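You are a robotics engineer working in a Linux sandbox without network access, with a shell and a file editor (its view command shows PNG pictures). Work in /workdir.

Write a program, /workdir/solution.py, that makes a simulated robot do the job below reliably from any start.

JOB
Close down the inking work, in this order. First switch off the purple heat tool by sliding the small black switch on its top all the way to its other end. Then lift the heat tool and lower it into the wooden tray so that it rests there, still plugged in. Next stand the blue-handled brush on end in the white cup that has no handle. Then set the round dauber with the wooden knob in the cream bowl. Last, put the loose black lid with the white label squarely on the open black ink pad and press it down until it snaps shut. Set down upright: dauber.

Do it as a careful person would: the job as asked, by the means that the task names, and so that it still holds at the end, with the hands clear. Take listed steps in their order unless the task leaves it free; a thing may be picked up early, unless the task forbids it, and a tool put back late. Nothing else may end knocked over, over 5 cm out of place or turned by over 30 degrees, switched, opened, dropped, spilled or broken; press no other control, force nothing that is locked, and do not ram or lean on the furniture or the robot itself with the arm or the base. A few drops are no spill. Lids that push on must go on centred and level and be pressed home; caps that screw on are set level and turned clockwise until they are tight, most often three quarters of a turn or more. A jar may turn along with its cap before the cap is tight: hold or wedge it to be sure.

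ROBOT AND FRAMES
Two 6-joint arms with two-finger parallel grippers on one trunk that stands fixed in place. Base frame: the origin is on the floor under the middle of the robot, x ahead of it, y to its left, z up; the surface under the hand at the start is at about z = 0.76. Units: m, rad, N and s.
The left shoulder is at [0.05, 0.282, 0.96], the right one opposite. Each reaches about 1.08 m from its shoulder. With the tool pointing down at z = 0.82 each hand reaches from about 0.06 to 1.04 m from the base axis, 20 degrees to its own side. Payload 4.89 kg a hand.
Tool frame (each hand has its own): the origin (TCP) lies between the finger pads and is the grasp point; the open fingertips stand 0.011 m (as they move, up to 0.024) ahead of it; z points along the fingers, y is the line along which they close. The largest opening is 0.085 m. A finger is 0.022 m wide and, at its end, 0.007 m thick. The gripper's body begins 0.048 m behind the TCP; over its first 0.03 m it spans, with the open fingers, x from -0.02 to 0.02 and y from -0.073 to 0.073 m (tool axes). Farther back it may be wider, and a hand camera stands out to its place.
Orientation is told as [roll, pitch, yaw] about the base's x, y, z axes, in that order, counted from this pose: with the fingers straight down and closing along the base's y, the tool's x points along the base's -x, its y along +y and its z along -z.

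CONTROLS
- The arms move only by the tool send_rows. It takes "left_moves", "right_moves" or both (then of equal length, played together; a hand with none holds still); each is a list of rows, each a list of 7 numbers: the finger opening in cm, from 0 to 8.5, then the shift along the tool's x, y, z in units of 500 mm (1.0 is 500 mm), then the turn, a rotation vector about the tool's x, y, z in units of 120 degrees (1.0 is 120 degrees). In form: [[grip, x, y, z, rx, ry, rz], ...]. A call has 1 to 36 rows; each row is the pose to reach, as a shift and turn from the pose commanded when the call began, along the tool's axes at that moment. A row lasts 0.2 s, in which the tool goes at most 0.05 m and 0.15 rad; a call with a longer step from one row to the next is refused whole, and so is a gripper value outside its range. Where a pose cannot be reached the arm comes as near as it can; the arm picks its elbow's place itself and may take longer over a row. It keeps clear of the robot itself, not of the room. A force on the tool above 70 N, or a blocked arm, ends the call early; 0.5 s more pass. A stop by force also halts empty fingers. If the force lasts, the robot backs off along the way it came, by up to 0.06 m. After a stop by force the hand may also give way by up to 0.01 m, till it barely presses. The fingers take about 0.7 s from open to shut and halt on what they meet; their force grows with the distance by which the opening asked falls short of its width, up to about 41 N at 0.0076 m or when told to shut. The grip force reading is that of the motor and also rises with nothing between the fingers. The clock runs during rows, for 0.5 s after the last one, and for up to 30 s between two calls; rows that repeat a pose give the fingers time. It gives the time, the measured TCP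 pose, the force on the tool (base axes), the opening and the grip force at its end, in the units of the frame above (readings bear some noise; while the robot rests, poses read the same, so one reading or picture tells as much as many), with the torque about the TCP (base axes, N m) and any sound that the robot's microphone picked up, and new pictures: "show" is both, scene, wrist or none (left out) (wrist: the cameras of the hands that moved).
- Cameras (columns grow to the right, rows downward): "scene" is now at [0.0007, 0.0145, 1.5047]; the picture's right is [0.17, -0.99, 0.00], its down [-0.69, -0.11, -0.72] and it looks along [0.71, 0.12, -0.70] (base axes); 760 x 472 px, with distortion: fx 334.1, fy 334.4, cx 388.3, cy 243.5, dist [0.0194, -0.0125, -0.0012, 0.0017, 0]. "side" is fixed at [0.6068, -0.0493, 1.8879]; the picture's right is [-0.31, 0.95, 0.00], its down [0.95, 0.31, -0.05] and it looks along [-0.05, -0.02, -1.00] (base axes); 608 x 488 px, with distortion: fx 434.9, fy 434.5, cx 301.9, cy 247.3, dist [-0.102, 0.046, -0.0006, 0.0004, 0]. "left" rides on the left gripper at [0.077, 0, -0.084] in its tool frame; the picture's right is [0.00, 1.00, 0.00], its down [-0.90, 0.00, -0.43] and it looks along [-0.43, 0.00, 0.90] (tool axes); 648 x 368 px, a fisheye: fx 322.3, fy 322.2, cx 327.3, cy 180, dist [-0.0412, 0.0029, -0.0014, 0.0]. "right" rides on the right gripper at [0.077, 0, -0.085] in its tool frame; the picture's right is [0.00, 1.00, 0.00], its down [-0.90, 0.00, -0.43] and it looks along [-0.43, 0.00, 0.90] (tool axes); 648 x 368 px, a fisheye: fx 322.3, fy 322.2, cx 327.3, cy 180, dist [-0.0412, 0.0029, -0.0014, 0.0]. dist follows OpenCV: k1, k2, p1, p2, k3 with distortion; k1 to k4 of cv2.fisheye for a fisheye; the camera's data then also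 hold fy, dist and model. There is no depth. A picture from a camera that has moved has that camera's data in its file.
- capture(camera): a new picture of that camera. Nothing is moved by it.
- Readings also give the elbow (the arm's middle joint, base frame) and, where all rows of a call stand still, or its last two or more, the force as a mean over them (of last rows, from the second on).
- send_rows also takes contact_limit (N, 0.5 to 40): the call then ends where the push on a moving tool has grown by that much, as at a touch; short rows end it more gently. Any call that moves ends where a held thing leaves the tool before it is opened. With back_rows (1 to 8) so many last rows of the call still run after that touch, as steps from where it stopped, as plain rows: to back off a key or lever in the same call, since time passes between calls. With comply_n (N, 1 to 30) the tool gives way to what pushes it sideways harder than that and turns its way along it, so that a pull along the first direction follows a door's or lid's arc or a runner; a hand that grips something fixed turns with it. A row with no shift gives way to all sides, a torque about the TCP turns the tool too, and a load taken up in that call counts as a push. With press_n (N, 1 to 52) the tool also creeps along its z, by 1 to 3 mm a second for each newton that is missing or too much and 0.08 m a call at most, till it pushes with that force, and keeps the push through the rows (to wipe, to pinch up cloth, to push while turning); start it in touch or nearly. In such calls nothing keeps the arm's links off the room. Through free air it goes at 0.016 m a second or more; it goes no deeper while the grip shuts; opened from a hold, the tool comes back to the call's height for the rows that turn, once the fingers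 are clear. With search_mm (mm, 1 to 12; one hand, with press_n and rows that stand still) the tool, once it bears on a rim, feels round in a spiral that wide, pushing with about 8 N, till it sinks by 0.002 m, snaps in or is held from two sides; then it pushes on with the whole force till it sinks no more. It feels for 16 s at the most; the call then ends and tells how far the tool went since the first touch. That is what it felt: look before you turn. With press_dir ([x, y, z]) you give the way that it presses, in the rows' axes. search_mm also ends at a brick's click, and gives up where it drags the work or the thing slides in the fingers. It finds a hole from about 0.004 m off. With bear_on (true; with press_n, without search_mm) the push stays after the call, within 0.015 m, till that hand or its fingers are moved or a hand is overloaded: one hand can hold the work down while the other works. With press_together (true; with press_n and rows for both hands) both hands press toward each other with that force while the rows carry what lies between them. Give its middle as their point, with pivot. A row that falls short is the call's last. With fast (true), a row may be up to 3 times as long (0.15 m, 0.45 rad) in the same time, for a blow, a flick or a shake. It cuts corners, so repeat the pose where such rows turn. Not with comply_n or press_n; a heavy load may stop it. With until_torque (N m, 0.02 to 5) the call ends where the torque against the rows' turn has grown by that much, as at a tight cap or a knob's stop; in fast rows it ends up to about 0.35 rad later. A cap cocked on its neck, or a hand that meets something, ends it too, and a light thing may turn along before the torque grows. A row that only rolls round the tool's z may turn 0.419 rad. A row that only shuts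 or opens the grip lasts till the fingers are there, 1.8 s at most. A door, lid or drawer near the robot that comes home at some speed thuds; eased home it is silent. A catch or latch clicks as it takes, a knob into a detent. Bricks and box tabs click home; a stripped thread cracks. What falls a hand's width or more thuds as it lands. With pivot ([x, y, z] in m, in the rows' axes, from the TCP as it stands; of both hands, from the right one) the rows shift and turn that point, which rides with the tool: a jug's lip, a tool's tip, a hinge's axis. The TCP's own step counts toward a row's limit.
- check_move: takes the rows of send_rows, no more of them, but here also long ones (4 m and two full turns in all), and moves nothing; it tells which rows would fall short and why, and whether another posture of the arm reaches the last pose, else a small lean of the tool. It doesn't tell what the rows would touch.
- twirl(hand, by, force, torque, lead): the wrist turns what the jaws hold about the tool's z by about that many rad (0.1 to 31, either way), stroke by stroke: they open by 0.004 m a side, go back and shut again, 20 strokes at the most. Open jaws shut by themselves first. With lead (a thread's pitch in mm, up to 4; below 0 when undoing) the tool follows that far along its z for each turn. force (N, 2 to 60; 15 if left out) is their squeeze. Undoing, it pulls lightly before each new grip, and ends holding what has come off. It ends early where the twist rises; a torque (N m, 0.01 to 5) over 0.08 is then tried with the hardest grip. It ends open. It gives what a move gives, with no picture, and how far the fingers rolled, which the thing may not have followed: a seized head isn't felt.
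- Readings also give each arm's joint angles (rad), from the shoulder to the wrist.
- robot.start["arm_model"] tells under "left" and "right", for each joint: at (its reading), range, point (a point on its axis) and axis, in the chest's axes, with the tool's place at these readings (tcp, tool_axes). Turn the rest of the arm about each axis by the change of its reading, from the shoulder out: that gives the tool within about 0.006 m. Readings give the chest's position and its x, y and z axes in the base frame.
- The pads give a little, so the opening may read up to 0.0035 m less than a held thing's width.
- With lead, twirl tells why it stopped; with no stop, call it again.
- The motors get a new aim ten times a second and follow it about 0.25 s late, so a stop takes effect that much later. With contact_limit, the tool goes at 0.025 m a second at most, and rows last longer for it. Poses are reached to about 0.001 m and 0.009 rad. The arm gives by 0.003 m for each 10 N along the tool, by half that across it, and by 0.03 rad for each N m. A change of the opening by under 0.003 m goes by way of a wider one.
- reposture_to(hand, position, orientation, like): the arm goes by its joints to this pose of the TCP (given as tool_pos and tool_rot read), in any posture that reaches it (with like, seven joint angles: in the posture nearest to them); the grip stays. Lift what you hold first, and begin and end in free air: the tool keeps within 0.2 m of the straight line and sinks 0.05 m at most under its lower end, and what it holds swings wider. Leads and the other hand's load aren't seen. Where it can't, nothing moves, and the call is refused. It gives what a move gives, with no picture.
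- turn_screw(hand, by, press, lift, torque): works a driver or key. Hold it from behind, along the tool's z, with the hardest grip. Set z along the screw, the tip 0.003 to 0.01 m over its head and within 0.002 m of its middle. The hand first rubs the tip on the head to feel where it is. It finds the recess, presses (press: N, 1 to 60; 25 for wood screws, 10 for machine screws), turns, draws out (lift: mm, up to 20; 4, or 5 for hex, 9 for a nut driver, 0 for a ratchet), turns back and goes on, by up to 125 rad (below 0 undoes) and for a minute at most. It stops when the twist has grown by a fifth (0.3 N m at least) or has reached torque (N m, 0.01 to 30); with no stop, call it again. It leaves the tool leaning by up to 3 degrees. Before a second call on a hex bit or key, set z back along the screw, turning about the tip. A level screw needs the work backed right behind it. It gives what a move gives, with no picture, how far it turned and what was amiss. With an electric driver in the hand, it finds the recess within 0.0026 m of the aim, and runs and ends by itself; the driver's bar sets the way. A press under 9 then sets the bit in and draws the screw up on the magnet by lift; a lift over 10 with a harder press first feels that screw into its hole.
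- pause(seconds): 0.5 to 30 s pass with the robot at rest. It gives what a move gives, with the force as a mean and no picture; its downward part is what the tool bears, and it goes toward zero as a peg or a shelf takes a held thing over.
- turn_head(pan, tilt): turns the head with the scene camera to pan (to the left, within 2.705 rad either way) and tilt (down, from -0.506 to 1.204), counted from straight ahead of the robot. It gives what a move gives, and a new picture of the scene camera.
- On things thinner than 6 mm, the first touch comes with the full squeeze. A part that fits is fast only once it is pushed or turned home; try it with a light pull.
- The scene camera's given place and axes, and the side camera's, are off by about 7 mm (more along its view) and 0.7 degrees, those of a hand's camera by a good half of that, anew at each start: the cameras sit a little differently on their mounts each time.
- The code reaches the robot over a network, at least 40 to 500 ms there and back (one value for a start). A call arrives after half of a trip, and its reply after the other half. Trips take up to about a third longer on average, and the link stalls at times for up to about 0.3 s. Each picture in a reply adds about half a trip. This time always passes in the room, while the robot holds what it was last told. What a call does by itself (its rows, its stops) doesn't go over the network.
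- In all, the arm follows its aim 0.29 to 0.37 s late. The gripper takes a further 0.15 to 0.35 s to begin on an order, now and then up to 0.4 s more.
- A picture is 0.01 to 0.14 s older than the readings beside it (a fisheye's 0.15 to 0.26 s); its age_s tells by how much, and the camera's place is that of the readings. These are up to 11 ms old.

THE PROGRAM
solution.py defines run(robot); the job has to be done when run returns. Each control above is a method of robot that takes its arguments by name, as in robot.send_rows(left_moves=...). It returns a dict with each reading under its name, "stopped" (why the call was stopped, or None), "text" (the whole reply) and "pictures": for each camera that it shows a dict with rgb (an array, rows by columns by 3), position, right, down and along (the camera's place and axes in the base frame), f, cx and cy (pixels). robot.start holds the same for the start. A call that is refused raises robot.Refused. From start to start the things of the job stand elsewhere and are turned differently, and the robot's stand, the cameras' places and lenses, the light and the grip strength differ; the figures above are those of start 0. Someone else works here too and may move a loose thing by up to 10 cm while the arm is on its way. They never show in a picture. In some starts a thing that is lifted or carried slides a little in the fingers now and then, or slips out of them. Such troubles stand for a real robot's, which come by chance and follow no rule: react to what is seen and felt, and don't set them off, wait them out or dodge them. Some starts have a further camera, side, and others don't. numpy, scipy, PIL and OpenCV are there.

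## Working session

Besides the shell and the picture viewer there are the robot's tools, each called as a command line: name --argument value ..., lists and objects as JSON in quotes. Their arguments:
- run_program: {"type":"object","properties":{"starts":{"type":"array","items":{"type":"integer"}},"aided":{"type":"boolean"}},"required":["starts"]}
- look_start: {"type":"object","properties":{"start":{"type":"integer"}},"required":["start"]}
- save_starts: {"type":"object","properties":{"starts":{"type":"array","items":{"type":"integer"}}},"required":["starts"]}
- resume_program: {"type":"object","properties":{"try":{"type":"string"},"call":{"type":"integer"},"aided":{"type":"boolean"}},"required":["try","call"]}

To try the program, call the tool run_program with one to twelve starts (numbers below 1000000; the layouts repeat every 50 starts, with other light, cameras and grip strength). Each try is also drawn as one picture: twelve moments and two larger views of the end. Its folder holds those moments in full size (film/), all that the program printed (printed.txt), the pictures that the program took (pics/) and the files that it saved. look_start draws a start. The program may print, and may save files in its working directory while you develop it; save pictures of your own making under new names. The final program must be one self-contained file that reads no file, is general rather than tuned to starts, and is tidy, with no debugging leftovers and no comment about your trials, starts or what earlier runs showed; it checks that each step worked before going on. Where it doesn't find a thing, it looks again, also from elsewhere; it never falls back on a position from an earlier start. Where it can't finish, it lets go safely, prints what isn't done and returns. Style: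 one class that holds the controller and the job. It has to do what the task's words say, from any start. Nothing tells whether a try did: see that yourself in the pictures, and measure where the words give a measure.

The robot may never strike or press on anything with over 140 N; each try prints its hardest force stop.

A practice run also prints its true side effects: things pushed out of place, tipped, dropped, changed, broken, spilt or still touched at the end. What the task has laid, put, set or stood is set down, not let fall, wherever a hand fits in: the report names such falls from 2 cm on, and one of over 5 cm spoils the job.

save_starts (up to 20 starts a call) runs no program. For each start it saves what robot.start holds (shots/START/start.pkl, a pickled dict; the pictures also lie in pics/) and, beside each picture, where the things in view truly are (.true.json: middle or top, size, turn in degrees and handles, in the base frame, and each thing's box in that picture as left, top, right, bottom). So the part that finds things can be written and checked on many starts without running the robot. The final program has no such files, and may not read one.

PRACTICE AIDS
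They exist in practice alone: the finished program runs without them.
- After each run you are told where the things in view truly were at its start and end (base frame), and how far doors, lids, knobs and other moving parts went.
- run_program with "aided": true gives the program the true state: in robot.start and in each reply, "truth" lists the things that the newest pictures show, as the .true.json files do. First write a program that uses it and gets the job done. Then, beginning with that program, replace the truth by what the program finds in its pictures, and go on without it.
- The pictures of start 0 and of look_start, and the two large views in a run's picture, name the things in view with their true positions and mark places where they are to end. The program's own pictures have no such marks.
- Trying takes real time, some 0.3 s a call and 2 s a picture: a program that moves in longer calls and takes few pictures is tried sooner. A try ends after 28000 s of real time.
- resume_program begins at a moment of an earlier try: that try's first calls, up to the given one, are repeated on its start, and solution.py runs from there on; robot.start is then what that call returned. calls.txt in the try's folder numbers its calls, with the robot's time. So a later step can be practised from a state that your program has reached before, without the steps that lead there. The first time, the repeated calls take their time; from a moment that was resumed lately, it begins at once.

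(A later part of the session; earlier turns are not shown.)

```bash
                  if name != without and not (self.load and name == self.load.name)]
        gap = most
        for others in clouds:
            near = points[((points > others.min(axis=0) - (most, most, 1)) & (points < others.max(axis=0) + most)).all(axis=1)]
            if len(near):
                gap = min(gap, np.maximum(cdist(near[:, :2], others[:, :2]), near[:, 2:] - others[:, 2]).min())
        return gap

    def travel(self, hand, goal, opening=None):
        """Go up, across and down to a goal, no higher than the things on the way call for."""
        body = self.bulk(max(self.width(hand), opening or 0))
        if self.load and self.load.hand == hand:
            body = np.vstack([body, placed(self.load.pose, THINGS[self.load.name].cloud)])
        here = self.tool(hand)
        for level in np.arange(min(here[2, 3], goal[2, 3]), 1.2, 0.015):
            start, end = (raised(pose, max(level - pose[2, 3], 0)) for pose in (here, goal))
            across = self.path(hand, start, end, 0.025)
            if all(points[:, 2].min() > CLUTTER and self.room(points) > 0.018
                   for points in (placed(pose, body) for pose in (start, *across))):
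                break
        if start[2, 3] > here[2, 3] + 0.002:
            self.move(hand, start, 0.025)
        if opening is not None:
            self.opening[hand] = opening
        self.follow(hand, self.path(hand, self.tool(hand), end, 0.025 if self.load else 0.04) + self.path(hand, end, goal, 0.025))

    def choose(self, hand, options, opening, without=None, enough=0.02):
        """Of pairs of a tool pose and a cost, the index of the best with room round it."""
        body, merits = self.bulk(opening), []
        for pose, cost in options:
            usable = self.reaches(hand, pose) and self.reaches(hand, raised(pose, 0.1))
            room = self.room(placed(pose, body), without, enough) if usable else -np.inf
            merits.append(room - cost - 0.001 * abs(self.posture(hand, pose)[0][3]))
        if max(merits, default=-np.inf) == -np.inf:
            raise RuntimeError(f"it is out of the {hand} hand's reach")
        return int(np.argmax(merits))

    # ------------------------------------------------------------- cameras

    def view_of(self, hand, picture, tool, opening):
        """A picture of a hand camera, with what is needed to measure in it."""
        given = np.eye(4)
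        given[:3] = np.transpose([picture[key] for key in ("right", "down", "along", "position")])
        view = SimpleNamespace(
            given=given, camera=given @ self.mount[hand], dist=picture["dist"],
            colour=np.log(picture["rgb"].astype(np.float32) + 12),
            focus=np.array([picture["f"], picture["fy"]]), middle=np.array([picture["cx"], picture["cy"]]))
        rows, columns = np.indices(view.colour.shape[:2])
        view.clear = np.uint8(np.hypot(columns - view.middle[0], rows - view.middle[1]) < 325)
        view.clear[[0, -1]] = view.clear[:, [0, -1]] = 0
        return self.hiding(view, [placed(tool, part) for part in self.fingers(opening)])

    def look(self, hand):
        """Take a picture at rest. What the hand holds is measured in it and then masked."""
        self.follow(hand, [self.tool(hand)] * 2)
        picture = self.robot.capture(camera=hand)["pictures"][hand]
        view = self.view_of(hand, picture, self.tool(hand), self.width(hand))
        if self.load and self.load.hand == hand:
            self.track_load(view)
            view = self.without(view, self.load.name, self.tool(hand) @ self.load.pose)
        return view

    @staticmethod
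    def viewpoint(spot, yaw, distance, pitch=0.0):
        """The tool pose that has a spot in the clear upper half of the picture."""
        ahead = LENS + distance * np.array([-0.26, 0, 0.966])
        return shifted(*spot) @ turned("ZY", (yaw, pitch)) @ DOWN @ shifted(*-ahead)

    def look_at(self, hand, spot, yaw, distance):
        """Look at a spot from the direction nearest to yaw that the arm can manage."""
        options = [(self.viewpoint(spot, yaw + turn, distance, pitch), abs(turn) / 50 + abs(pitch) / 20)
                   for turn, pitch in product(np.radians(range(-180, 180, 30)), (0, -0.25, -0.5))]
        self.travel(hand, options[self.choose(hand, options, self.width(hand))][0])
        return self.look(hand)

    @staticmethod
    def project(view, points):
        local = (points - view.camera[:3, 3]) @ view.camera[:3, :3]
        radius = np.hypot(local[..., 0], local[..., 1]) + 1e-9
        angle = np.arctan2(radius, local[..., 2])
        bent = angle * np.polyval([*view.dist[::-1], 1], np.minimum(angle, 1.5) ** 2)
        return local[..., :2] * (bent / radius)[..., None] * view.focus + view.middle

    @staticmethod
    def sample(image, pixels):
        return cv2.remap(image, np.float32(pixels), None, cv2.INTER_LINEAR)

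    @staticmethod
    def plane(middle, span, height, cell):
        """A level grid of points, with x along its columns and y along its rows."""
        xs, ys = (np.arange(-reach, reach, cell) + at for at, reach in zip(middle, span))
        return np.stack(np.broadcast_arrays(xs, ys[:, None], height), axis=-1)

    def outline(self, view, points, count=60):
        """Points round a convex body as the camera sees it, their pixels and outward normals."""
        rays = points - view.camera[:3, 3]
        ahead = unit(unit(rays).mean(axis=0))
        right = unit(np.cross(view.camera[:3, 1], ahead))
        flat = rays @ np.transpose([right, np.cross(ahead, right)]) / (rays @ ahead)[:, None]
        ring = cv2.convexHull(np.float32(flat), returnPoints=False)[:, 0]
        ring = np.append(ring, ring[0])
        way = np.append(0, np.cumsum(norm(np.diff(flat[ring], axis=0), axis=1)))
        stops = (np.arange(count) + np.array([[0.5], [0.4], [0.6]])) * way[-1] / count
        places = np.stack([np.interp(stops, way, column) for column in points[ring].T], axis=-1)
        pixels, before, after = self.project(view, places)
        return places[0], pixels, unit((after - before)[:, ::-1] * (1, -1))

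    def hiding(self, view, bodies, margin=4):
        """A copy of a view in which the pixels that convex bodies cover tell nothing."""
        clear = view.clear.copy()
        for points in bodies:
            _, pixels, normals = self.outline(view, points)
            cv2.fillPoly(clear, [np.int32(pixels + margin * normals)], 0)
        return SimpleNamespace(**{**vars(view), "clear": clear})

    def without(self, view, name, pose):
        return self.hiding(view, [placed(pose, points) for points, _ in THINGS[name].parts], 3)

    def matches(self, views, middle, cell=0.001, half=12, reach=16):
        """Corners seen in two views: the two views' numbers and where each puts it on the table."""
        grid, maps, found = self.plane(middle, (0.35, 0.35), TABLE, cell), [], []
        for view in views:
            pixels = self.project(view, grid)
            grey = self.sample(np.exp(view.colour).mean(axis=-1), pixels)
            clear = cv2.erode(self.sample(view.clear, pixels), np.ones((15, 15)), borderValue=0)
            clear[:half + reach] = clear[-half - reach:] = clear[:, :half + reach] = clear[:, -half - reach:] = 0
            corners = cv2.goodFeaturesToTrack(grey, 400, 0.004, 8, mask=clear, blockSize=7)
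            maps.append((grey, clear, [] if corners is None else corners[:, 0].astype(int)))
        for pair in combinations(range(len(views)), 2):
            (one, _, corners), (other, clear, _) = (maps[number] for number in pair)
            for u, v in corners:
                if not clear[v, u]:
                    continue
                window, patch = (image[v - size:v + size + 1, u - size:u + size + 1]
                                 for image, size in ((other, half + reach), (one, half)))
                score = cv2.matchTemplate(window, patch, cv2.TM_CCOEFF_NORMED)
                _, top, _, (x, y) = cv2.minMaxLoc(score)
                if top < 0.8 or min(x, y) < 1 or max(x, y) >= 2 * reach:
                    continue
                low, high = score[[y, y - 1], [x - 1, x]], score[[y, y + 1], [x + 1, x]]
                shift = np.array([x, y]) - reach + (high - low) / (4 * top - 2 * low - 2 * high + 1e-6)
                score[max(y - 4, 0):y + 5, max(x - 4, 0):x + 5] = 0
                if score.max() < top - 0.04:
                    found.append((pair, (grid[v, u], grid[v, u] + np.append(shift * cell, 0))))
        if len(found) < 20:
            raise RuntimeError("the camera shows too little of the table")
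        return (np.array(column) for column in zip(*found))

    def calibrate(self, hand, views, middle):
        """Correct the camera's mount so that rays to the same corner meet, near the table top.

        Returns the middle of those corners.
        """
        pairs, places = self.matches(views, middle)
        given, cameras = (np.array([getattr(view, key) for view in views])[pairs] for key in ("given", "camera"))
        rays = unit(np.einsum("nkij,nki->nkj", cameras[..., :3, :3], places - cameras[..., :3, 3]))

        def misfit(step):
            poses = given @ nudged(step)
            first, second = np.einsum("nkij,nkj->kni", poses[..., :3, :3], rays)
            base, normal = poses[:, 1, :3, 3] - poses[:, 0, :3, 3], np.cross(first, second)
            depth = (np.cross(base, second) * normal).sum(axis=1) / (normal ** 2).sum(axis=1)
            height = poses[:, 0, 2, 3] + depth * first[:, 2] - TABLE - 0.001
            gap = (base * unit(normal)).sum(axis=1) / depth * views[0].focus[0]
            return np.concatenate([gap, 150 * height, 100 * step[:3], 60 * step[3:]])

        step = np.zeros(6)
        for scale in (2, 0.8, 0.35):
            step = least_squares(misfit, step, loss="cauchy", f_scale=scale, x_scale=0.001).x
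        self.mount[hand] = nudged(step)
        for view in views:
            view.camera = view.given @ self.mount[hand]
        return np.median(places[:, 0], axis=0)

    def survey(self, hand):
        """Four views from high up that cover a hand's half of the table."""
        side, views = SIDE[hand], []
        for x, y, yaw, pitch in ((0.5, 0.22, 0, 0.15), (0.68, 0.38, 1.6, -0.1), (0.82, 0.22, 0, -0.2), (0.68, 0.08, -1.6, 0.1)):
            self.travel(hand, self.viewpoint((x, y * side, TABLE), yaw * side, 0.42, pitch))
            views.append(self.look(hand))
        return views

    def prepare(self):
        """Look the table over with each hand in turn, and calibrate its camera."""
        for hand in SIDE:
            self.park(hand)
        for hand in SIDE:
            views, middle = self.survey(hand), (0.68, 0.15 * SIDE[hand])
            spot = self.calibrate(hand, views, middle)
            views += [self.look_at(hand, spot, yaw * SIDE[hand], 0.23) for yaw in (-1.3, 0.3)]
            self.calibrate(hand, views, middle)
            self.overview += views
            self.park(hand)
        for name in ("heat tool", "tray", "brush", "cup", "bowl", "dauber", "lid", "pad"):
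            self.find(name, self.overview)

    # ------------------------------------------------------------- finding

    def edges(self, view, parts, pose, reach):
        """A row for each visible outline point: place, normal, its edge's offset and strength, its share."""
        outlines = [self.outline(view, placed(pose, points)) for points, _ in parts]
        offsets, found = np.arange(-reach - 1.5, reach + 1.6, 0.5), []
        for (places, pixels, normals), (_, tone) in zip(outlines, parts):
            bare = np.ones(len(pixels), bool)
            for (_, others, _), (_, other_tone) in zip(outlines, parts):
                if others is not pixels and other_tone is tone:
                    bare &= [cv2.pointPolygonTest(np.float32(others), tuple(at), True) < -1 for at in pixels]
            track = pixels[:, None] + offsets[:, None] * normals[:, None]
            clear, shade = self.sample(view.clear, track), self.sample(view.colour, track) @ tone
            drop = (shade[:, :-4] - shade[:, 4:]) * clear[:, :-4] * clear[:, 4:]
            merit = drop / (1 + (offsets[2:-2] / reach) ** 2)
            if tone is PLAIN:
                drop = abs(drop)
                merit = np.tanh(2 * drop)
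                merit[:, 5:] -= 1.2 * np.maximum.accumulate(merit, axis=1)[:, :-5]
            best = np.argmax(merit[:, 1:-1], axis=1)
            low, top, high = (drop[np.arange(len(best)), best + k] for k in range(3))
            fine = np.clip((high - low) / np.maximum(4 * top - 2 * low - 2 * high, 1e-6), -1, 1)
            rows = np.column_stack([places, normals, offsets[3 + best] + fine / 2, np.clip(top / 0.3, 0, 1),
                                    np.full(len(best), 1 / max(bare.sum(), 20))])
            found.append(rows[bare & (clear[:, len(offsets) // 2] > 0)])
        return np.vstack(found)

    def fit(self, name, views, pose, slack=FLAT, reach=12.0):
        """Refine a pose; give it and the share of the visible outline that lies on edges."""
        parts, slack, total = THINGS[name].parts, np.array(slack, float), np.zeros(6)
        if not THINGS[name].period:
            slack[5], slack[3] = 0, slack[4]
            if abs(pose[2, 2]) < 0.5 and not slack[2]:
                slack = np.array([0, 0.02, 0.02, 0.2, 0, 0])
        for span in (reach, reach, reach / 2, 3.0, 2.0) if slack.any() else (2.0,):
            slopes, seen = [], []
            for view in views:
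                rows = self.edges(view, parts, pose, span)
                moved = [placed(pose @ nudged(step) @ inv(pose), rows[:, :3]) for step in np.diag(slack) * 0.01]
                flow = self.project(view, np.array(moved)) - self.project(view, rows[:, :3])
                slopes.append((flow * rows[:, 3:5]).sum(axis=-1).T * 100)
                seen.append(rows[:, 5:])
            slopes, (offset, strength, share) = np.vstack(slopes), np.vstack(seen).T
            step, scale = np.zeros(6), span
            for _ in range(6):
                weight = (strength / (1 + ((offset - slopes @ step) / scale) ** 2)) ** 2 / 4
                normal = (slopes.T * weight) @ slopes + np.eye(6)
                step = np.linalg.solve(normal, slopes.T @ (weight * offset) - total)
                scale = max(scale * 0.75, span / 3, 1.0)
            total += step
            pose = pose @ nudged(step * slack)
        hits = strength * (abs(offset - slopes @ step) < 1.5)
        return pose, hits @ share / max(share.sum(), 0.3 * len(parts))

    def best_fit(self, name, views, starts, slack=FLAT, reach=12.0):
        return max((self.fit(name, views, start, slack, reach) for start in starts), key=lambda fit: fit[1])

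    def candidates(self, name, views, middle, span, stance, cell=0.0025):
        """Poses, with their scores, at which edges follow the outline seen from above."""
        model, (points, tone) = THINGS[name], THINGS[name].sign
        ring = cv2.convexHull(np.float32(placed(stance, points)[:, :2]))[:, 0]
        centre = (ring.min(axis=0) + ring.max(axis=0)) / 2
        size = int(norm(ring - centre, axis=1).max() / cell) + 4
        grid = self.plane(middle, np.add(span, size * cell), TABLE + placed(stance, (0, 0, model.level))[2], cell)
        field, cover = np.zeros((3, *grid.shape[:2]), np.float32), 0.3
        for view in views:
            pixels = self.project(view, grid)
            shade = cv2.GaussianBlur(view.colour @ np.float32(tone), (0, 0), 1.3)
            down, across = np.gradient(cv2.GaussianBlur(self.sample(shade, pixels), (0, 0), 0.7))
            clear, steep = cv2.erode(self.sample(view.clear, pixels), np.ones((5, 5))), np.hypot(across, down)
            field += np.array([across, down, steep]) * clear / (steep + 0.1)
            cover += clear
        field /= cover
        period = model.period if stance[2, 2] > 0.9 else 2 * np.pi
        yaws, scores = np.arange(0, min(period, np.pi) or 1e-9, 2 / size), []
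        for yaw in yaws:
            stamp = np.zeros((2 * size + 1, 2 * size + 1), np.uint8)
            corners = (ring - centre) @ turned("z", yaw)[:2, :2].T / cell + size
            cv2.fillConvexPoly(stamp, np.int32(corners * 16), 1, shift=4)
            down, across = np.gradient(cv2.GaussianBlur(np.float32(stamp), (0, 0), 0.7))
            length, inside = np.hypot(across, down).sum(), np.float32(cv2.erode(stamp, np.ones((7, 7))))
            # Edges inside the outline count against a dark, even thing.
            stamps = across / length, down / length, -inside / (inside.sum() + 1) * (0.5 if tone is DARK else 0)
            scores.append(sum(cv2.matchTemplate(*pair, cv2.TM_CCORR) for pair in zip(field, stamps)))
        best, turn = np.max(scores, axis=0), np.argmax(scores, axis=0)
        for _ in range(3):
            _, score, _, (column, row) = cv2.minMaxLoc(best)
            for flip in (0, np.pi) if period > np.pi else (0,):
                spin = turned("z", yaws[turn[row, column]] + flip)
                yield shifted(*grid[row + size, column + size, :2], TABLE) @ spin @ shifted(*-centre) @ stance, score
            cv2.circle(best, (column, row), 8, -1, -1)

    def find(self, name, views, middle=(0.66, 0.08), span=(0.36, 0.56)):
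        """Search views for a thing and note its pose; tell whether it is there."""
        found = []
        for stance in THINGS[name].stances:
            for start, score in self.candidates(name, views, middle, span, stance):
                pose, support = self.fit(name, views, start, reach=8.0)
                if name == "heat tool":
                    support *= 0.8 + 0.2 * self.switch_on(views, pose)[1]
                found.append((support * min(score / 0.22, 1), pose))
        quality, pose = max(found, key=lambda entry: entry[0])
        if quality > 0.5:
            self.at[name] = pose
        return quality > 0.5

    def seek(self, hand, name):
        """Look for a thing round its last place, then over the table from high up."""
        if name in self.at:
            spot = (*self.at[name][:2, 3], TABLE)
            views = [self.look_at(hand, spot, yaw, 0.32) for yaw in (-0.9, 0.9)]
            if self.find(name, views, spot[:2], (0.2, 0.2)):
                return
        views = self.survey(hand)
        if self.find(name, views):
            return
        self.park(hand)
        other, = SIDE.keys() - {hand}
        views += self.survey(other)
        self.park(other)
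        if not self.find(name, views):
            self.at.pop(name, None)
            raise RuntimeError(f"the {name} is not to be seen")

    def track(self, name, view, least=0.55, update=True):
        """Tell whether a thing is still at its place, and refine that."""
        pose, support = self.fit(name, [view], self.at[name])
        there = support > least and apart(pose, self.at[name]) < 0.012
        if there and update:
            self.at[name] = pose
        return there

    def track_load(self, view):
        """Measure how far what the hand holds has slid since it was gripped."""
        load, tool = self.load, self.tool(self.load.hand)
        if load.bias is None:
            seen, load.support = self.fit(load.name, [view], tool @ load.pose, FREE)
            load.bias = inv(seen) @ tool @ load.pose
            return
        expected = tool @ load.pose @ inv(load.bias)
        unmoved = self.fit(load.name, [view], expected, FIXED)[1]
        seen, support = self.fit(load.name, [view], expected, FREE)
        if support < 0.7 * load.support:
            starts = [tool @ shifted(x, 0, z) @ turned("y", pitch) @ inv(tool) @ expected
                      for x, z, pitch in product((-0.01, 0, 0.01), (0, 0.01), (-0.15, 0, 0.15))]
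            seen, support = self.best_fit(load.name, [view], starts, FREE)
        if support > max(unmoved + 0.1, 0.6 * load.support):
            load.pose = inv(tool) @ seen @ load.bias

    def switch_on(self, views, pose):
        """The switch's place along a heat tool, and how well it is seen."""
        starts = [pose @ shifted(x) for x in (SWITCH_ON, SWITCH_OFF)]
        switch, support = self.best_fit("switch", views, starts, (0.005, 0.005, 0, 0, 0, 0), 6.0)
        return (inv(pose) @ switch)[0, 3], support
#CORD
    # ------------------------------------------------------------ handling

    def approach(self, hand, name, grips, opening, width):
        """Hover over the best of some grips on a thing, once the thing is seen to be there.

        Grips are pairs of a tool pose in the thing's frame and a cost; the chosen pose is
        returned, drawn back so far that fingers shut to the thing's width clear the table.
        """
        tips = np.vstack(self.fingers(width))
        for _ in range(3):
            if name not in self.at:
                self.seek(hand, name)
            options = []
            for grip, cost in grips(self.at[name]):
                pose = self.at[name] @ grip
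                if pose[2, 2] < -0.6:
                    short = max(TABLE + 0.002 - placed(pose, tips)[:, 2].min(), 0)
                    options.append((pose @ shifted(z=short / pose[2, 2]), cost))
            pose = options[self.choose(hand, options, opening, name)][0]
            grip = inv(self.at[name]) @ pose
            self.travel(hand, raised(pose, 0.1), opening)
            if self.track(name, self.look(hand)):
                return grip
            self.seek(hand, name)
        raise RuntimeError(f"the {name} does not stay in its place")

    def descend(self, hand, name, grip):
        """Come down to a pose on a thing, looking on the way whether it stays there."""
        for height in (0.035, 0.0):
            self.lower(hand, raised(self.at[name] @ grip, height))
            if not self.track(name, self.look(hand), 0.4, update=height > 0):
                raise RuntimeError(f"the {name} has been moved")
        self.settle(hand, self.at[name] @ grip)

    def pick(self, hand, name, grip, widths):
        """Grip a thing from over it; it must be within widths between the fingers."""
        opening = self.opening[hand]
        self.descend(hand, name, grip)
        self.jaws(hand, 0)
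        if not widths[0] < self.width(hand) < widths[1]:
            self.jaws(hand, opening)
            raise RuntimeError(f"the fingers missed the {name}")
        pose = inv(grip)
        pose[[0, 2], 3] = (inv(self.tool(hand)) @ self.at[name])[[0, 2], 3]
        self.load = SimpleNamespace(hand=hand, name=name, pose=pose, width=self.width(hand),
                                    bias=None, support=0.0, origin=self.at[name])
        self.look(hand)

    def over(self, site, spot, height=0.0):
        """The tool pose that holds the load over a spot, given in a site's frame."""
        return raised(self.at[site] @ spot @ inv(self.load.pose), height)

    def bring(self, site, spot, height):
        """Carry the load over a spot, once the site is seen to be there."""
        hand = self.load.hand
        for _ in range(3):
            self.travel(hand, self.over(site, spot, height))
            if self.track(site, self.look(hand), 0.5):
                return
            self.seek(hand, site)
        raise RuntimeError(f"the {site} does not stay in its place")

    def set_down(self, site, spot, force, play=0.006):
        """Lower the load onto a spot until it bears, and see that it has come to the right place."""
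        hand = self.load.hand
        self.move(hand, self.over(site, spot, self.tool(hand)[2, 3] - self.over(site, spot)[2, 3]))
        self.lower(hand, self.over(site, spot, 0.012))
        if not self.track(site, self.look(hand), 0.4):
            raise RuntimeError(f"the {site} has been moved")
        self.settle(hand, self.over(site, spot, 0.008))
        if abs(self.touch_down(hand, self.over(site, spot), force, play + 0.004)) > play:
            raise RuntimeError(f"the {self.load.name} does not come to rest in the {site}")

    def release(self, gap):
        hand, name = self.load.hand, self.load.name
        self.at[name], self.load = self.tool(hand) @ self.load.pose, None
        self.jaws(hand, min(self.width(hand) + gap, WIDE))

    def put_back(self):
        """Set the load down where it came from."""
        hand, goal = self.load.hand, self.load.origin @ inv(self.load.pose)
        self.travel(hand, raised(goal, 0.015))
        self.touch_down(hand, goal, 2, 0.025)
        self.release(0.015)

    # ----------------------------------------------------------- heat tool

    @staticmethod
    def tool_grips(along, height, flips=(0, np.pi)):
        return [(shifted(along) @ turned("XZY", (roll, flip, pitch)) @ DOWN @ shifted(z=-height),
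                 (abs(roll) + abs(pitch)) / 30)
                for flip, roll, pitch in product(flips, (0, -0.3, 0.3), (0, -0.3, 0.3))]

    def switch_off(self):
        """Rest the shut fingertips on the switch and draw it to the rear."""
        hand, name = "right", "heat tool"
        grips = [(shifted(z=SWITCH_TOP + 0.012) @ grip, cost) for grip, cost in self.tool_grips(0, self.fingertip(0))]
        grip = self.approach(hand, name, lambda _: grips, WIDE, 0)
        place, support = self.switch_on([self.look(hand)], self.at[name])
        grip = shifted(place if support > 0.6 else SWITCH_ON) @ grip
        self.jaws(hand, 0)
        self.descend(hand, name, grip)
        if abs(self.touch_down(hand, raised(self.tool(hand), -0.012), 3, 0.008)) > 0.006:
            raise RuntimeError("the fingertips missed the switch")
        self.rise(hand, -0.0025)
        self.move(hand, shifted(*self.at[name][:3, 0] * 0.017) @ self.tool(hand), 0.002)
        self.rise(hand, 0.03)
        self.travel(hand, raised(self.at[name] @ grip, 0.05), WIDE)

    def is_switched_off(self):
        view = self.look("right")
        if not self.track("heat tool", view):
            return False
        place, support = self.switch_on([view], self.at["heat tool"])
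        return support > 0.6 and place > SWITCH_OFF - 0.003

#TOOL
    def is_in_tray(self):
        spot = (*self.at["tray"][:2, 3], TABLE + 0.03)
        view = self.look_at("right", spot, yaw_of(self.at["heat tool"]) + np.pi / 2, 0.25)
        if not (self.track("heat tool", view) and self.track("tray", self.without(view, "heat tool", self.at["heat tool"]))):
            return False
        return apart(self.at["heat tool"], self.at["tray"]) < 0.035

    # --------------------------------------------------------------- brush

    @staticmethod
    def brush_grips(_):
        """Leaning grips with the camera over the end that will go down, the bristles if it can be."""
        return [(turned("z", flip) @ shifted(along) @ turned("y", 0.44) @ DOWN,
                 abs(along - 0.025) / 5 + 0.003 * flip)
                for flip, along in product((0, np.pi), (0.025, 0.045, 0.06))]

    def stand_brush(self):
        hand = "left"
        if not self.load:
            self.pick(hand, "brush", self.approach(hand, "brush", self.brush_grips, 0.028, 0.01), (0.004, 0.016))
            self.rise(hand, 0.06, 0.02)
        if "cup" not in self.at or not self.track("cup", self.look_at(hand, placed(self.at["cup"], (0, 0, 0.04)), self.posture(hand, self.tool(hand))[0][[0, 3]].sum() + 0.5, 0.24)):
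            self.seek(hand, "cup")
        end = np.sign(self.load.pose[0, 0])
        spots, options = [], []
        for yaw in np.radians(range(-180, 180, 15)):
            spot = shifted(z=CUP_FLOOR) @ turned("ZY", (yaw, 0.3 - np.pi / 2)) @ shifted(BRUSH_END) @ turned("z", np.pi * (end > 0))
            handle = placed(self.at["cup"] @ turned("z", yaw), (0.07, 0, 0))[:2]
            others = [norm(handle - self.at[name][:2, 3]) for name in ("dauber", "bowl", "lid") if name in self.at]
            spots.append(spot)
            options.append((self.over("cup", spot), -min([0.16, *others]) / 5))
        spot = spots[self.choose(hand, options, 0.03, "cup")]
        self.travel(hand, self.over("cup", spot, 0.1))
        self.look(hand)
        if self.move(hand, self.over("cup", spot, 0.035), 0.004, contact_limit=2):
            raise RuntimeError("the brush met the cup's rim")
        if not self.track("cup", self.look(hand), 0.3, update=False):
            raise RuntimeError("the cup has been moved")
        self.touch_down(hand, self.over("cup", spot), 1.5, 0.008, 0.002)
        self.release(0.02)
        self.move(hand, self.tool(hand) @ shifted(z=-0.07), 0.02)

    def is_in_cup(self):
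        if "cup" not in self.at:
            return False
        spot, yaw = placed(self.at["cup"], (0, 0, 0.1)), self.posture("left", self.tool("left"))[0][[0, 3]].sum()
        views = [self.look_at("left", spot, yaw + turn, 0.24) for turn in (0, 1.5)]
        if not self.track("cup", views[0]):
            return False
        views = [self.without(view, "cup", self.at["cup"]) for view in views]
        starts = [self.at["cup"] @ turned("z", yaw) @ shifted(-0.02, 0, CUP_FLOOR) @ turned("y", 0.55 - np.pi / 2)
                  @ shifted(BRUSH_END) @ turned("z", flip)
                  for yaw, flip in product(np.radians(range(0, 360, 15)), (0, np.pi))]
        pose, support = self.best_fit("brush", views, starts, (0.004, 0.01, 0.01, 0, 0.15, 0.15))
        if support > 0.4:
            self.at["brush"] = pose
        return support > 0.4

    # -------------------------------------------------------------- dauber

    @staticmethod
    def dauber_grips(pose):
        """Round the disc if it stands; slantwise round the knob if it lies."""
        if pose[2, 2] > 0.8:
            return [(shifted(z=0.01) @ turned("ZY", (yaw, pitch)) @ DOWN @ shifted(z=-0.021), -pitch / 30)
                    for yaw, pitch in product(np.radians(range(-90, 91, 30)), (0, -0.25))]
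        level = np.arctan2(-pose[2, 1], -pose[2, 0])
        return [(shifted(z=0.055) @ turned("ZYZ", (level, -pitch, flip)) @ DOWN, 0.003 * flip)
                for pitch, flip in product((0.75, 0.9), (0, np.pi))]

    def set_dauber(self):
        hand = "left"
        if not self.load:
            self.pick(hand, "dauber", self.approach(hand, "dauber", self.dauber_grips, 0.055, 0.03), (0.018, 0.038))
            self.rise(hand, 0.03, 0.015)
        if "bowl" not in self.at:
            self.seek(hand, "bowl")
        spots = [shifted(z=BOWL_FLOOR) @ turned("z", yaw) for yaw in np.radians(range(-180, 180, 30))]
        spot = spots[self.choose(hand, [(self.over("bowl", spot), 0) for spot in spots], 0.043)]
        self.bring("bowl", spot, 0.065)
        self.set_down("bowl", spot, 2)
        self.release(0.01)
        self.move(hand, self.tool(hand) @ shifted(z=-0.07), 0.015)

    def is_in_bowl(self):
        if "bowl" not in self.at:
            return False
        view = self.look_at("left", placed(self.at["bowl"], (0, 0, 0.02)), 0, 0.2)
        if not self.track("bowl", view):
            return False
        starts = [self.at["bowl"] @ shifted(x, y, BOWL_FLOOR) for x, y in product((0, -0.01, 0.01), repeat=2)]
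        pose, support = self.best_fit("dauber", [view], starts)
        if support > 0.5:
            self.at["dauber"] = pose
        return support > 0.5

    # ----------------------------------------------------------------- lid

    @staticmethod
    def lid_grips(_):
        return [(shifted(along) @ turned("ZY", (flip, pitch)) @ DOWN, abs(along) / 3 + abs(pitch) / 30)
                for flip, along, pitch in product((0, np.pi), (0, -0.02, 0.02), (0, -0.3, 0.3))]

    def locate_pad(self, hand):
        """Measure the open pad from close over it."""
        for _ in range(2):
            if "pad" in self.at:
                spot = placed(self.at["pad"], (0, 0, PAD_TOP))
                view = self.look_at(hand, spot, wrap(2 * yaw_of(self.at["pad"])) / 2, 0.18)
                if self.find("pad", [view], spot[:2], (0.03, 0.03)):
                    return
            self.seek(hand, "pad")
        raise RuntimeError("the pad is not to be seen")

    def close_pad(self):
        hand = "left"
        if not self.load:
            self.locate_pad(hand)
            self.pick(hand, "lid", self.approach(hand, "lid", self.lid_grips, 0.081, 0.069), (0.063, 0.073))
            self.rise(hand, 0.04, 0.015)
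        spots = [shifted(z=LID_SHUT) @ turned("z", flip) for flip in (0, np.pi)]
        spot = spots[self.choose(hand, [(self.over("pad", spot), 0) for spot in spots], WIDE, "pad")]
        self.travel(hand, self.over("pad", spot, 0.04))
        self.look(hand)
        self.lower(hand, self.over("pad", spot, 0.012))
        self.look(hand)
        for x, y in [(0, 0), *((r * np.cos(a), r * np.sin(a)) for r in (0.0015, 0.003) for a in np.radians(range(0, 360, 60)))]:
            trial = shifted(x, y) @ spot
            self.settle(hand, self.over("pad", trial, 0.009))
            height = self.touch_down(hand, self.over("pad", trial), 4, 0.004, 0.001)
            if height < 0.003:
                break
        self.heard = ""
        self.follow(hand, [self.tool(hand)] * 8, press_n=18)
        self.rise(hand, 0.008)
        self.release(0.013)
        self.rise(hand, 0.05)

    def is_shut(self):
        return "snap" in self.heard

    # ------------------------------------------------------------- the job

    def attempt(self, hand, act, is_done):
        """Do a step until it is seen to be done; tell whether it is."""
        for _ in range(5):
            for part in (act, is_done):
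                try:
                    if part is act:
                        act()
                    elif not self.load and is_done():
                        return True
                except (RuntimeError, self.robot.Refused) as trouble:
                    print(f"Trouble: {trouble}.")
        if self.load:
            self.put_back()
        return False

    def run(self):
        self.prepare()
        self.attempt("right", self.switch_off, self.is_switched_off)
        self.attempt("right", self.stow_tool, self.is_in_tray)
        self.park("right")
        self.attempt("left", self.stand_brush, self.is_in_cup)
        self.attempt("left", self.set_dauber, self.is_in_bowl)
        self.attempt("left", self.close_pad, self.is_shut)
        self.park("left")


def run(robot):
    InkingJob(robot).run()
EOF
python3 - <<'EOF'
s=open('/workdir/main.py').read()
c=open('/workdir/src/cord.py').read()
c=c.replace('carry(','placed(').replace('np.linalg.norm','norm')
c=c.replace('''            view = SimpleNamespace(**{**vars(view), "clear": view.clear.copy()})
            for points, _ in THINGS["heat tool"].parts:
                self.hide(view, placed(pose, points), 1)
''','''            view = self.without(view, "heat tool", pose)
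''').replace("np.median(ground[cover > 0]) + 0.45","np.percentile(ground[cover > 0], 30) + 0.5").replace('length=0.44','length=0.5')
s=s.replace('#CORD\n',c+'\n')
s=s.replace('#TOOL\n','''    def tool_route(self, cord, spot):
        """Poses of the heat tool that peel its cord off the table's paper and end over a spot in the tray."""
        start, end = self.at["heat tool"], self.at["tray"] @ spot
        away = np.arctan2(*(cord[-1, :2] - end[:2, 3])[::-1])
        away = cord[25:40, 2].mean() + wrap(away - cord[25:40, 2].mean())
        yaw = away + wrap(yaw_of(end) - away)
        count = max(np.flatnonzero(cord[:, 3]), default=0)
        height = max(0.14, PEEL[0] * count * 0.01)
        route = [raised(start, 0.05)]
        last = int(PEEL[1] * count)
        for share in np.linspace(0, 1, 13)[1:] if count > 14 else ():
            x, y, heading, _ = cord[int(share * last)]
            heading = yaw_of(start) + share * (yaw - yaw_of(start))
            route.append(shifted(x, y, start[2, 3] + 0.05 + share * (height - 0.05)) @ turned("z", heading) @ shifted(-0.1))
        if count <= 14:
            route.append(raised(start, height))
        first = yaw if count > 14 else yaw_of(start)
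        for place, heading in zip(np.linspace(route[-1][:3, 3], (*end[:2, 3], start[2, 3] + height), 13)[1:], np.linspace(first, yaw, 13)[1:]):
            route.append(shifted(*place) @ turned("z", heading))
        return route, abs(yaw - away)

    def stow_tool(self):
        hand, name = "right", "heat tool"
        spots = [turned("z", flip) @ shifted(-0.009, 0, TRAY_FLOOR + 0.03) for flip in (0, np.pi)]
        if not self.load:
            cord = self.trace_cord(self.overview[6:] + [self.look(hand)], self.at[name])
            routes = [self.tool_route(cord, spot) for spot in spots]
            grips = []
            for grip, cost in self.tool_grips(0.012, 0.002):
                bends = [bend for route, bend in routes if all(self.reaches(hand, pose @ grip) for pose in route)]
                grips.append((grip, cost + min(bends, default=10) / 300))
            grip = self.approach(hand, name, lambda _: grips, 0.072, 0.05)
            self.pick(hand, name, grip, (0.044, 0.056))
            number = np.argmin([bend + 10 * sum(not self.reaches(hand, pose @ grip) for pose in route) for route, bend in routes])
            poses = [self.tool(hand)]
            for pose in routes[number][0]:
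                poses += self.path(hand, poses[-1], pose @ grip, 0.02)
            self.follow(hand, poses[1:])
        spot = min(spots, key=lambda spot: norm((self.over("tray", spot) - self.tool(hand))[:3, :3]))
        self.bring("tray", spot, 0.07)
        self.set_down("tray", spot, 4)
        self.release(0.02)
        self.rise(hand, 0.08)

''')
s=s.replace('BRUSH_END = 0.0875\n','BRUSH_END = 0.0875\nPEEL = (0.75, 0.45)\n')
open('/workdir/main.py','w').write(s)
EOF
cat > dev.py <<'EOF'


# ---------------------------------------------------------------- dev wrapper
import pickle, time, traceback, builtins
_N={'heat tool':'heat tool','tray':'tray for finished cards','brush':'wash brush','cup':'rinsing cup','dauber':'ink dauber','bowl':'dye bowl','pad':'black ink pad','lid':'ink pad lid'}
_LOG=open('log.txt','w')
def print(*a): builtins.print(*a,file=_LOG,flush=True)
np.set_printoptions(precision=1,suppress=True,linewidth=200)
class Spy:
    def __init__(s,robot):
        s.r=robot; s.start=robot.start; s.Refused=robot.Refused; s.truth={}; s.first={}; s.calls=0; s.job=None; s.t=0; s.take(s.start)
    def take(s,o):
        s.t=o.get('t',s.t)
        for th in o.get('truth') or []:
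            n=th['name']; old=s.truth.get(n); s.first.setdefault(n,th); s.truth[n]=th
            held=s.job and s.job.load and _N[s.job.load.name]==n
            if old and 'cord' not in n and 'switch' not in n and not held and not getattr(s,'was',None)==n and norm(np.subtract(old['centre'],th['centre']))>0.004:
                print('   MOVED',n,old['centre'],old.get('yaw'),'->',th['centre'],th.get('yaw'),th.get('tilt'))
            if held: s.was=n
            elif getattr(s,'was',None)==n: s.was=None
        for l in o['text'].split('\n'):
            if 'heard' in l: print('  ',l)
        if o.get('stopped') and 'as much as was asked' not in o['stopped']: print('   STOP',o['stopped'][:160])
        return o
    def __getattr__(s,k):
        def f(**kw):
            s.calls+=1; return s.take(getattr(s.r,k)(**kw))
        return f
class Dev(InkingJob):
    n=0
    def err(s,name,p):
        t=s.robot.truth.get(_N.get(name))
        if not t: return ''
        c=placed(p,{'dauber':(0,0,0.035),'lid':(0,0,0.0065),'cup':(0,0,0.04),'bowl':(0,0,0.0215),'tray':(0,0,0.0125),'pad':(0,0,0.0085),'heat tool':(0,0,-0.002)}.get(name,(0,0,0)))
        per=THINGS[name].period; dy=(yaw_of(p)-np.radians(t['yaw'])+per/2)%per-per/2 if per else 0
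        return f"err {(c-t['centre'])*1000} {np.degrees(dy):.1f} tilt {t['tilt']}"
    def view_of(s,hand,picture,tool,opening):
        import inspect
        tag='-'.join([f.function for f in inspect.stack()[1:8] if f.function not in('look','f','g','run','attempt','<listcomp>','<module>')][:2][::-1])
        P=dict(picture); P.update(tool=(tool[:3,3],tool[:3,:3]),truth=dict(s.robot.truth),hand=hand,tag=tag,width=opening,mount=s.mount[hand],at=dict(s.at),load=s.load and dict(vars(s.load)))
        pickle.dump(P,open(f'{s.n:02d}_{tag}.pkl','wb')); s.tag=f'{s.n:02d} c{s.robot.calls} {tag}'; s.n+=1
        return super().view_of(hand,picture,tool,opening)
    def fit(s,*a,**k):
        s.last=super().fit(*a,**k); return s.last
    def best_fit(s,name,*a,**k):
        r=super().best_fit(name,*a,**k)
        if not getattr(s,'finding',0): print('  ',s.tag,'best',name,round(r[1],2),s.err(name,r[0]))
        return r
    def switch_on(s,*a):
        r=super().switch_on(*a)
        if not getattr(s,'finding',0): print('   switch at',round(r[0]*1000,1),s.robot.truth.get('heat tool switch',{}).get('now'))
        return r
    def find(s,name,*a,**k):
        s.finding=1; r=super().find(name,*a,**k); s.finding=0
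        print('  ',s.tag,'find',name,r,round(getattr(s,'quality',0),2),s.err(name,s.at[name]) if r else ''); return r
    def track(s,name,*a,**k):
        r=super().track(name,*a,**k); print('  ',s.tag,'track',name,r,round(s.last[1],2),s.err(name,s.last[0])); return r
    def track_load(s,view):
        old=s.load.pose; super().track_load(view); print('  ',s.tag,'load',s.load.name,round(s.last[1],2),'slid' if s.load.pose is not old else '',s.err(s.load.name,s.tool(s.load.hand)@s.load.pose))
    def touch_down(s,*a,**k):
        r=super().touch_down(*a,**k); print('   touch',round(r*1000,1),bool(s.now['stopped'])); return r
    def trace_cord(s,*a,**k):
        r=super().trace_cord(*a,**k); np.save('cord.npy',r); print('   cord',np.degrees(r[::10,2]).round(),np.flatnonzero(r[:,3])); return r
    def attempt(s,*a):
        f=[x for x in a if callable(x)][0]; print('STEP',f.__name__,'call',s.robot.calls,'t',s.robot.t)
        if f.__name__==globals().get('STOP_AT'): raise SystemExit
        r=super().attempt(*a); print('RESULT',f.__name__,r); return r
def run(robot):
    spy=Spy(robot); j=spy.job=Dev(spy); t=time.process_time()
    try: j.run()
    except SystemExit: pass
    except Exception: print(traceback.format_exc()); builtins.print('CRASH')
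    for n,th in spy.truth.items():
        a=spy.first[n]; d=norm(np.subtract(a['centre'],th['centre'])); y=abs((th.get('yaw',0)-a.get('yaw',0)+90)%180-90)
        if (d>0.004 or y>5) and 'cord' not in n: print('END',n,f'moved {d*1000:.0f} turned {y:.0f}',th['centre'],th.get('tilt'),th.get('now',''))
    print('cpu',round(time.process_time()-t),'t',spy.t,'pics',j.n)
EOF
cat > mk.sh <<'EOF'
#!/bin/bash
# build a dev solution.py; extra python lines as arguments
cd /workdir; sed 's/^        quality, pose = max(found.*/&; self.quality = quality/' main.py > solution.py; cat dev.py >> solution.py; for l in "$@"; do echo "$l" >> solution.py; done
python3 -c "import ast;ast.parse(open('/workdir/solution.py').read())"
EOF
chmod +x mk.sh; ./mk.sh; python3 -c "
import time;t=time.time()
import main;print(time.time()-t,{k:len(v.cloud) for k,v in main.THINGS.items()})"
```

```text
0.728926420211792 {'heat tool': 866, 'switch': 18, 'tray': 458, 'brush': 81, 'cup': 570, 'bowl': 629, 'dauber': 116, 'lid': 271, 'pad': 61}
```

run_program --starts '[2]' --aided true

```text
start 2: the program ran to its end; ended at 488 s after 251 calls; force stops 0; side effects: none; picture: runs/010_start2/film.png
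truly, at the start (base frame, m): heat tool switch middle [0.805, -0.321, 0.82], slid to 0.012 (shut 0.0, open 0.012); heat tool middle [0.804, -0.322, 0.788], turned 11.0 degrees; tray for finished cards middle [0.545, -0.072, 0.772], turned -61.0 degrees; wash brush middle [0.649, 0.126, 0.765], turned 172.0 degrees; rinsing cup middle [0.411, 0.199, 0.8], turned -81.0 degrees; ink dauber middle [0.81, 0.241, 0.814], turned -90.0 degrees; dye bowl middle [0.603, 0.537, 0.782], turned -87.0 degrees; black ink pad middle [0.81, 0.241, 0.771], turned -74.0 degrees; kraft backing card middle [0.685, -0.35, 0.76], turned -86.0 degrees; white tag middle [0.69, -0.21, 0.76], turned -96.0 degrees; heat tool cord middle [0.695, -0.389, 0.768]; heat tool plug middle [0.845, -0.423, 0.835], turned 180.0 degrees; ink pad lid middle [0.72, 0.01, 0.766], turned -90.0 degrees; square acrylic block middle [0.702, 0.228, 0.77], turned -77.0 degrees; task lamp plug middle [0.955, -0.423, 0.835], turned 180.0 degrees; long lettering stamp middle [0.702, 0.228, 0.764], turned 103.0 degrees
truly, at the end (base frame, m): heat tool switch middle [0.55, -0.077, 0.826], slid to -0.0 (shut 0.0, open 0.012); heat tool middle [0.543, -0.065, 0.794], turned -60.0 degrees; tray for finished cards middle [0.545, -0.072, 0.772], turned -61.0 degrees; wash brush middle [0.433, 0.207, 0.838], turned -162.0 degrees; rinsing cup middle [0.411, 0.199, 0.8], turned -81.0 degrees; ink dauber middle [0.804, 0.237, 0.814], turned -103.0 degrees; dye bowl middle [0.603, 0.537, 0.782], turned -87.0 degrees; black ink pad middle [0.81, 0.24, 0.771], turned -74.0 degrees; heat tool cord middle [0.553, -0.383, 0.768]
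truly, parts that move: heat tool switch slides from 0 (shut) to 12 (open) mm: 12 at the start, -0 to 12 on the way, -0 at the end
```

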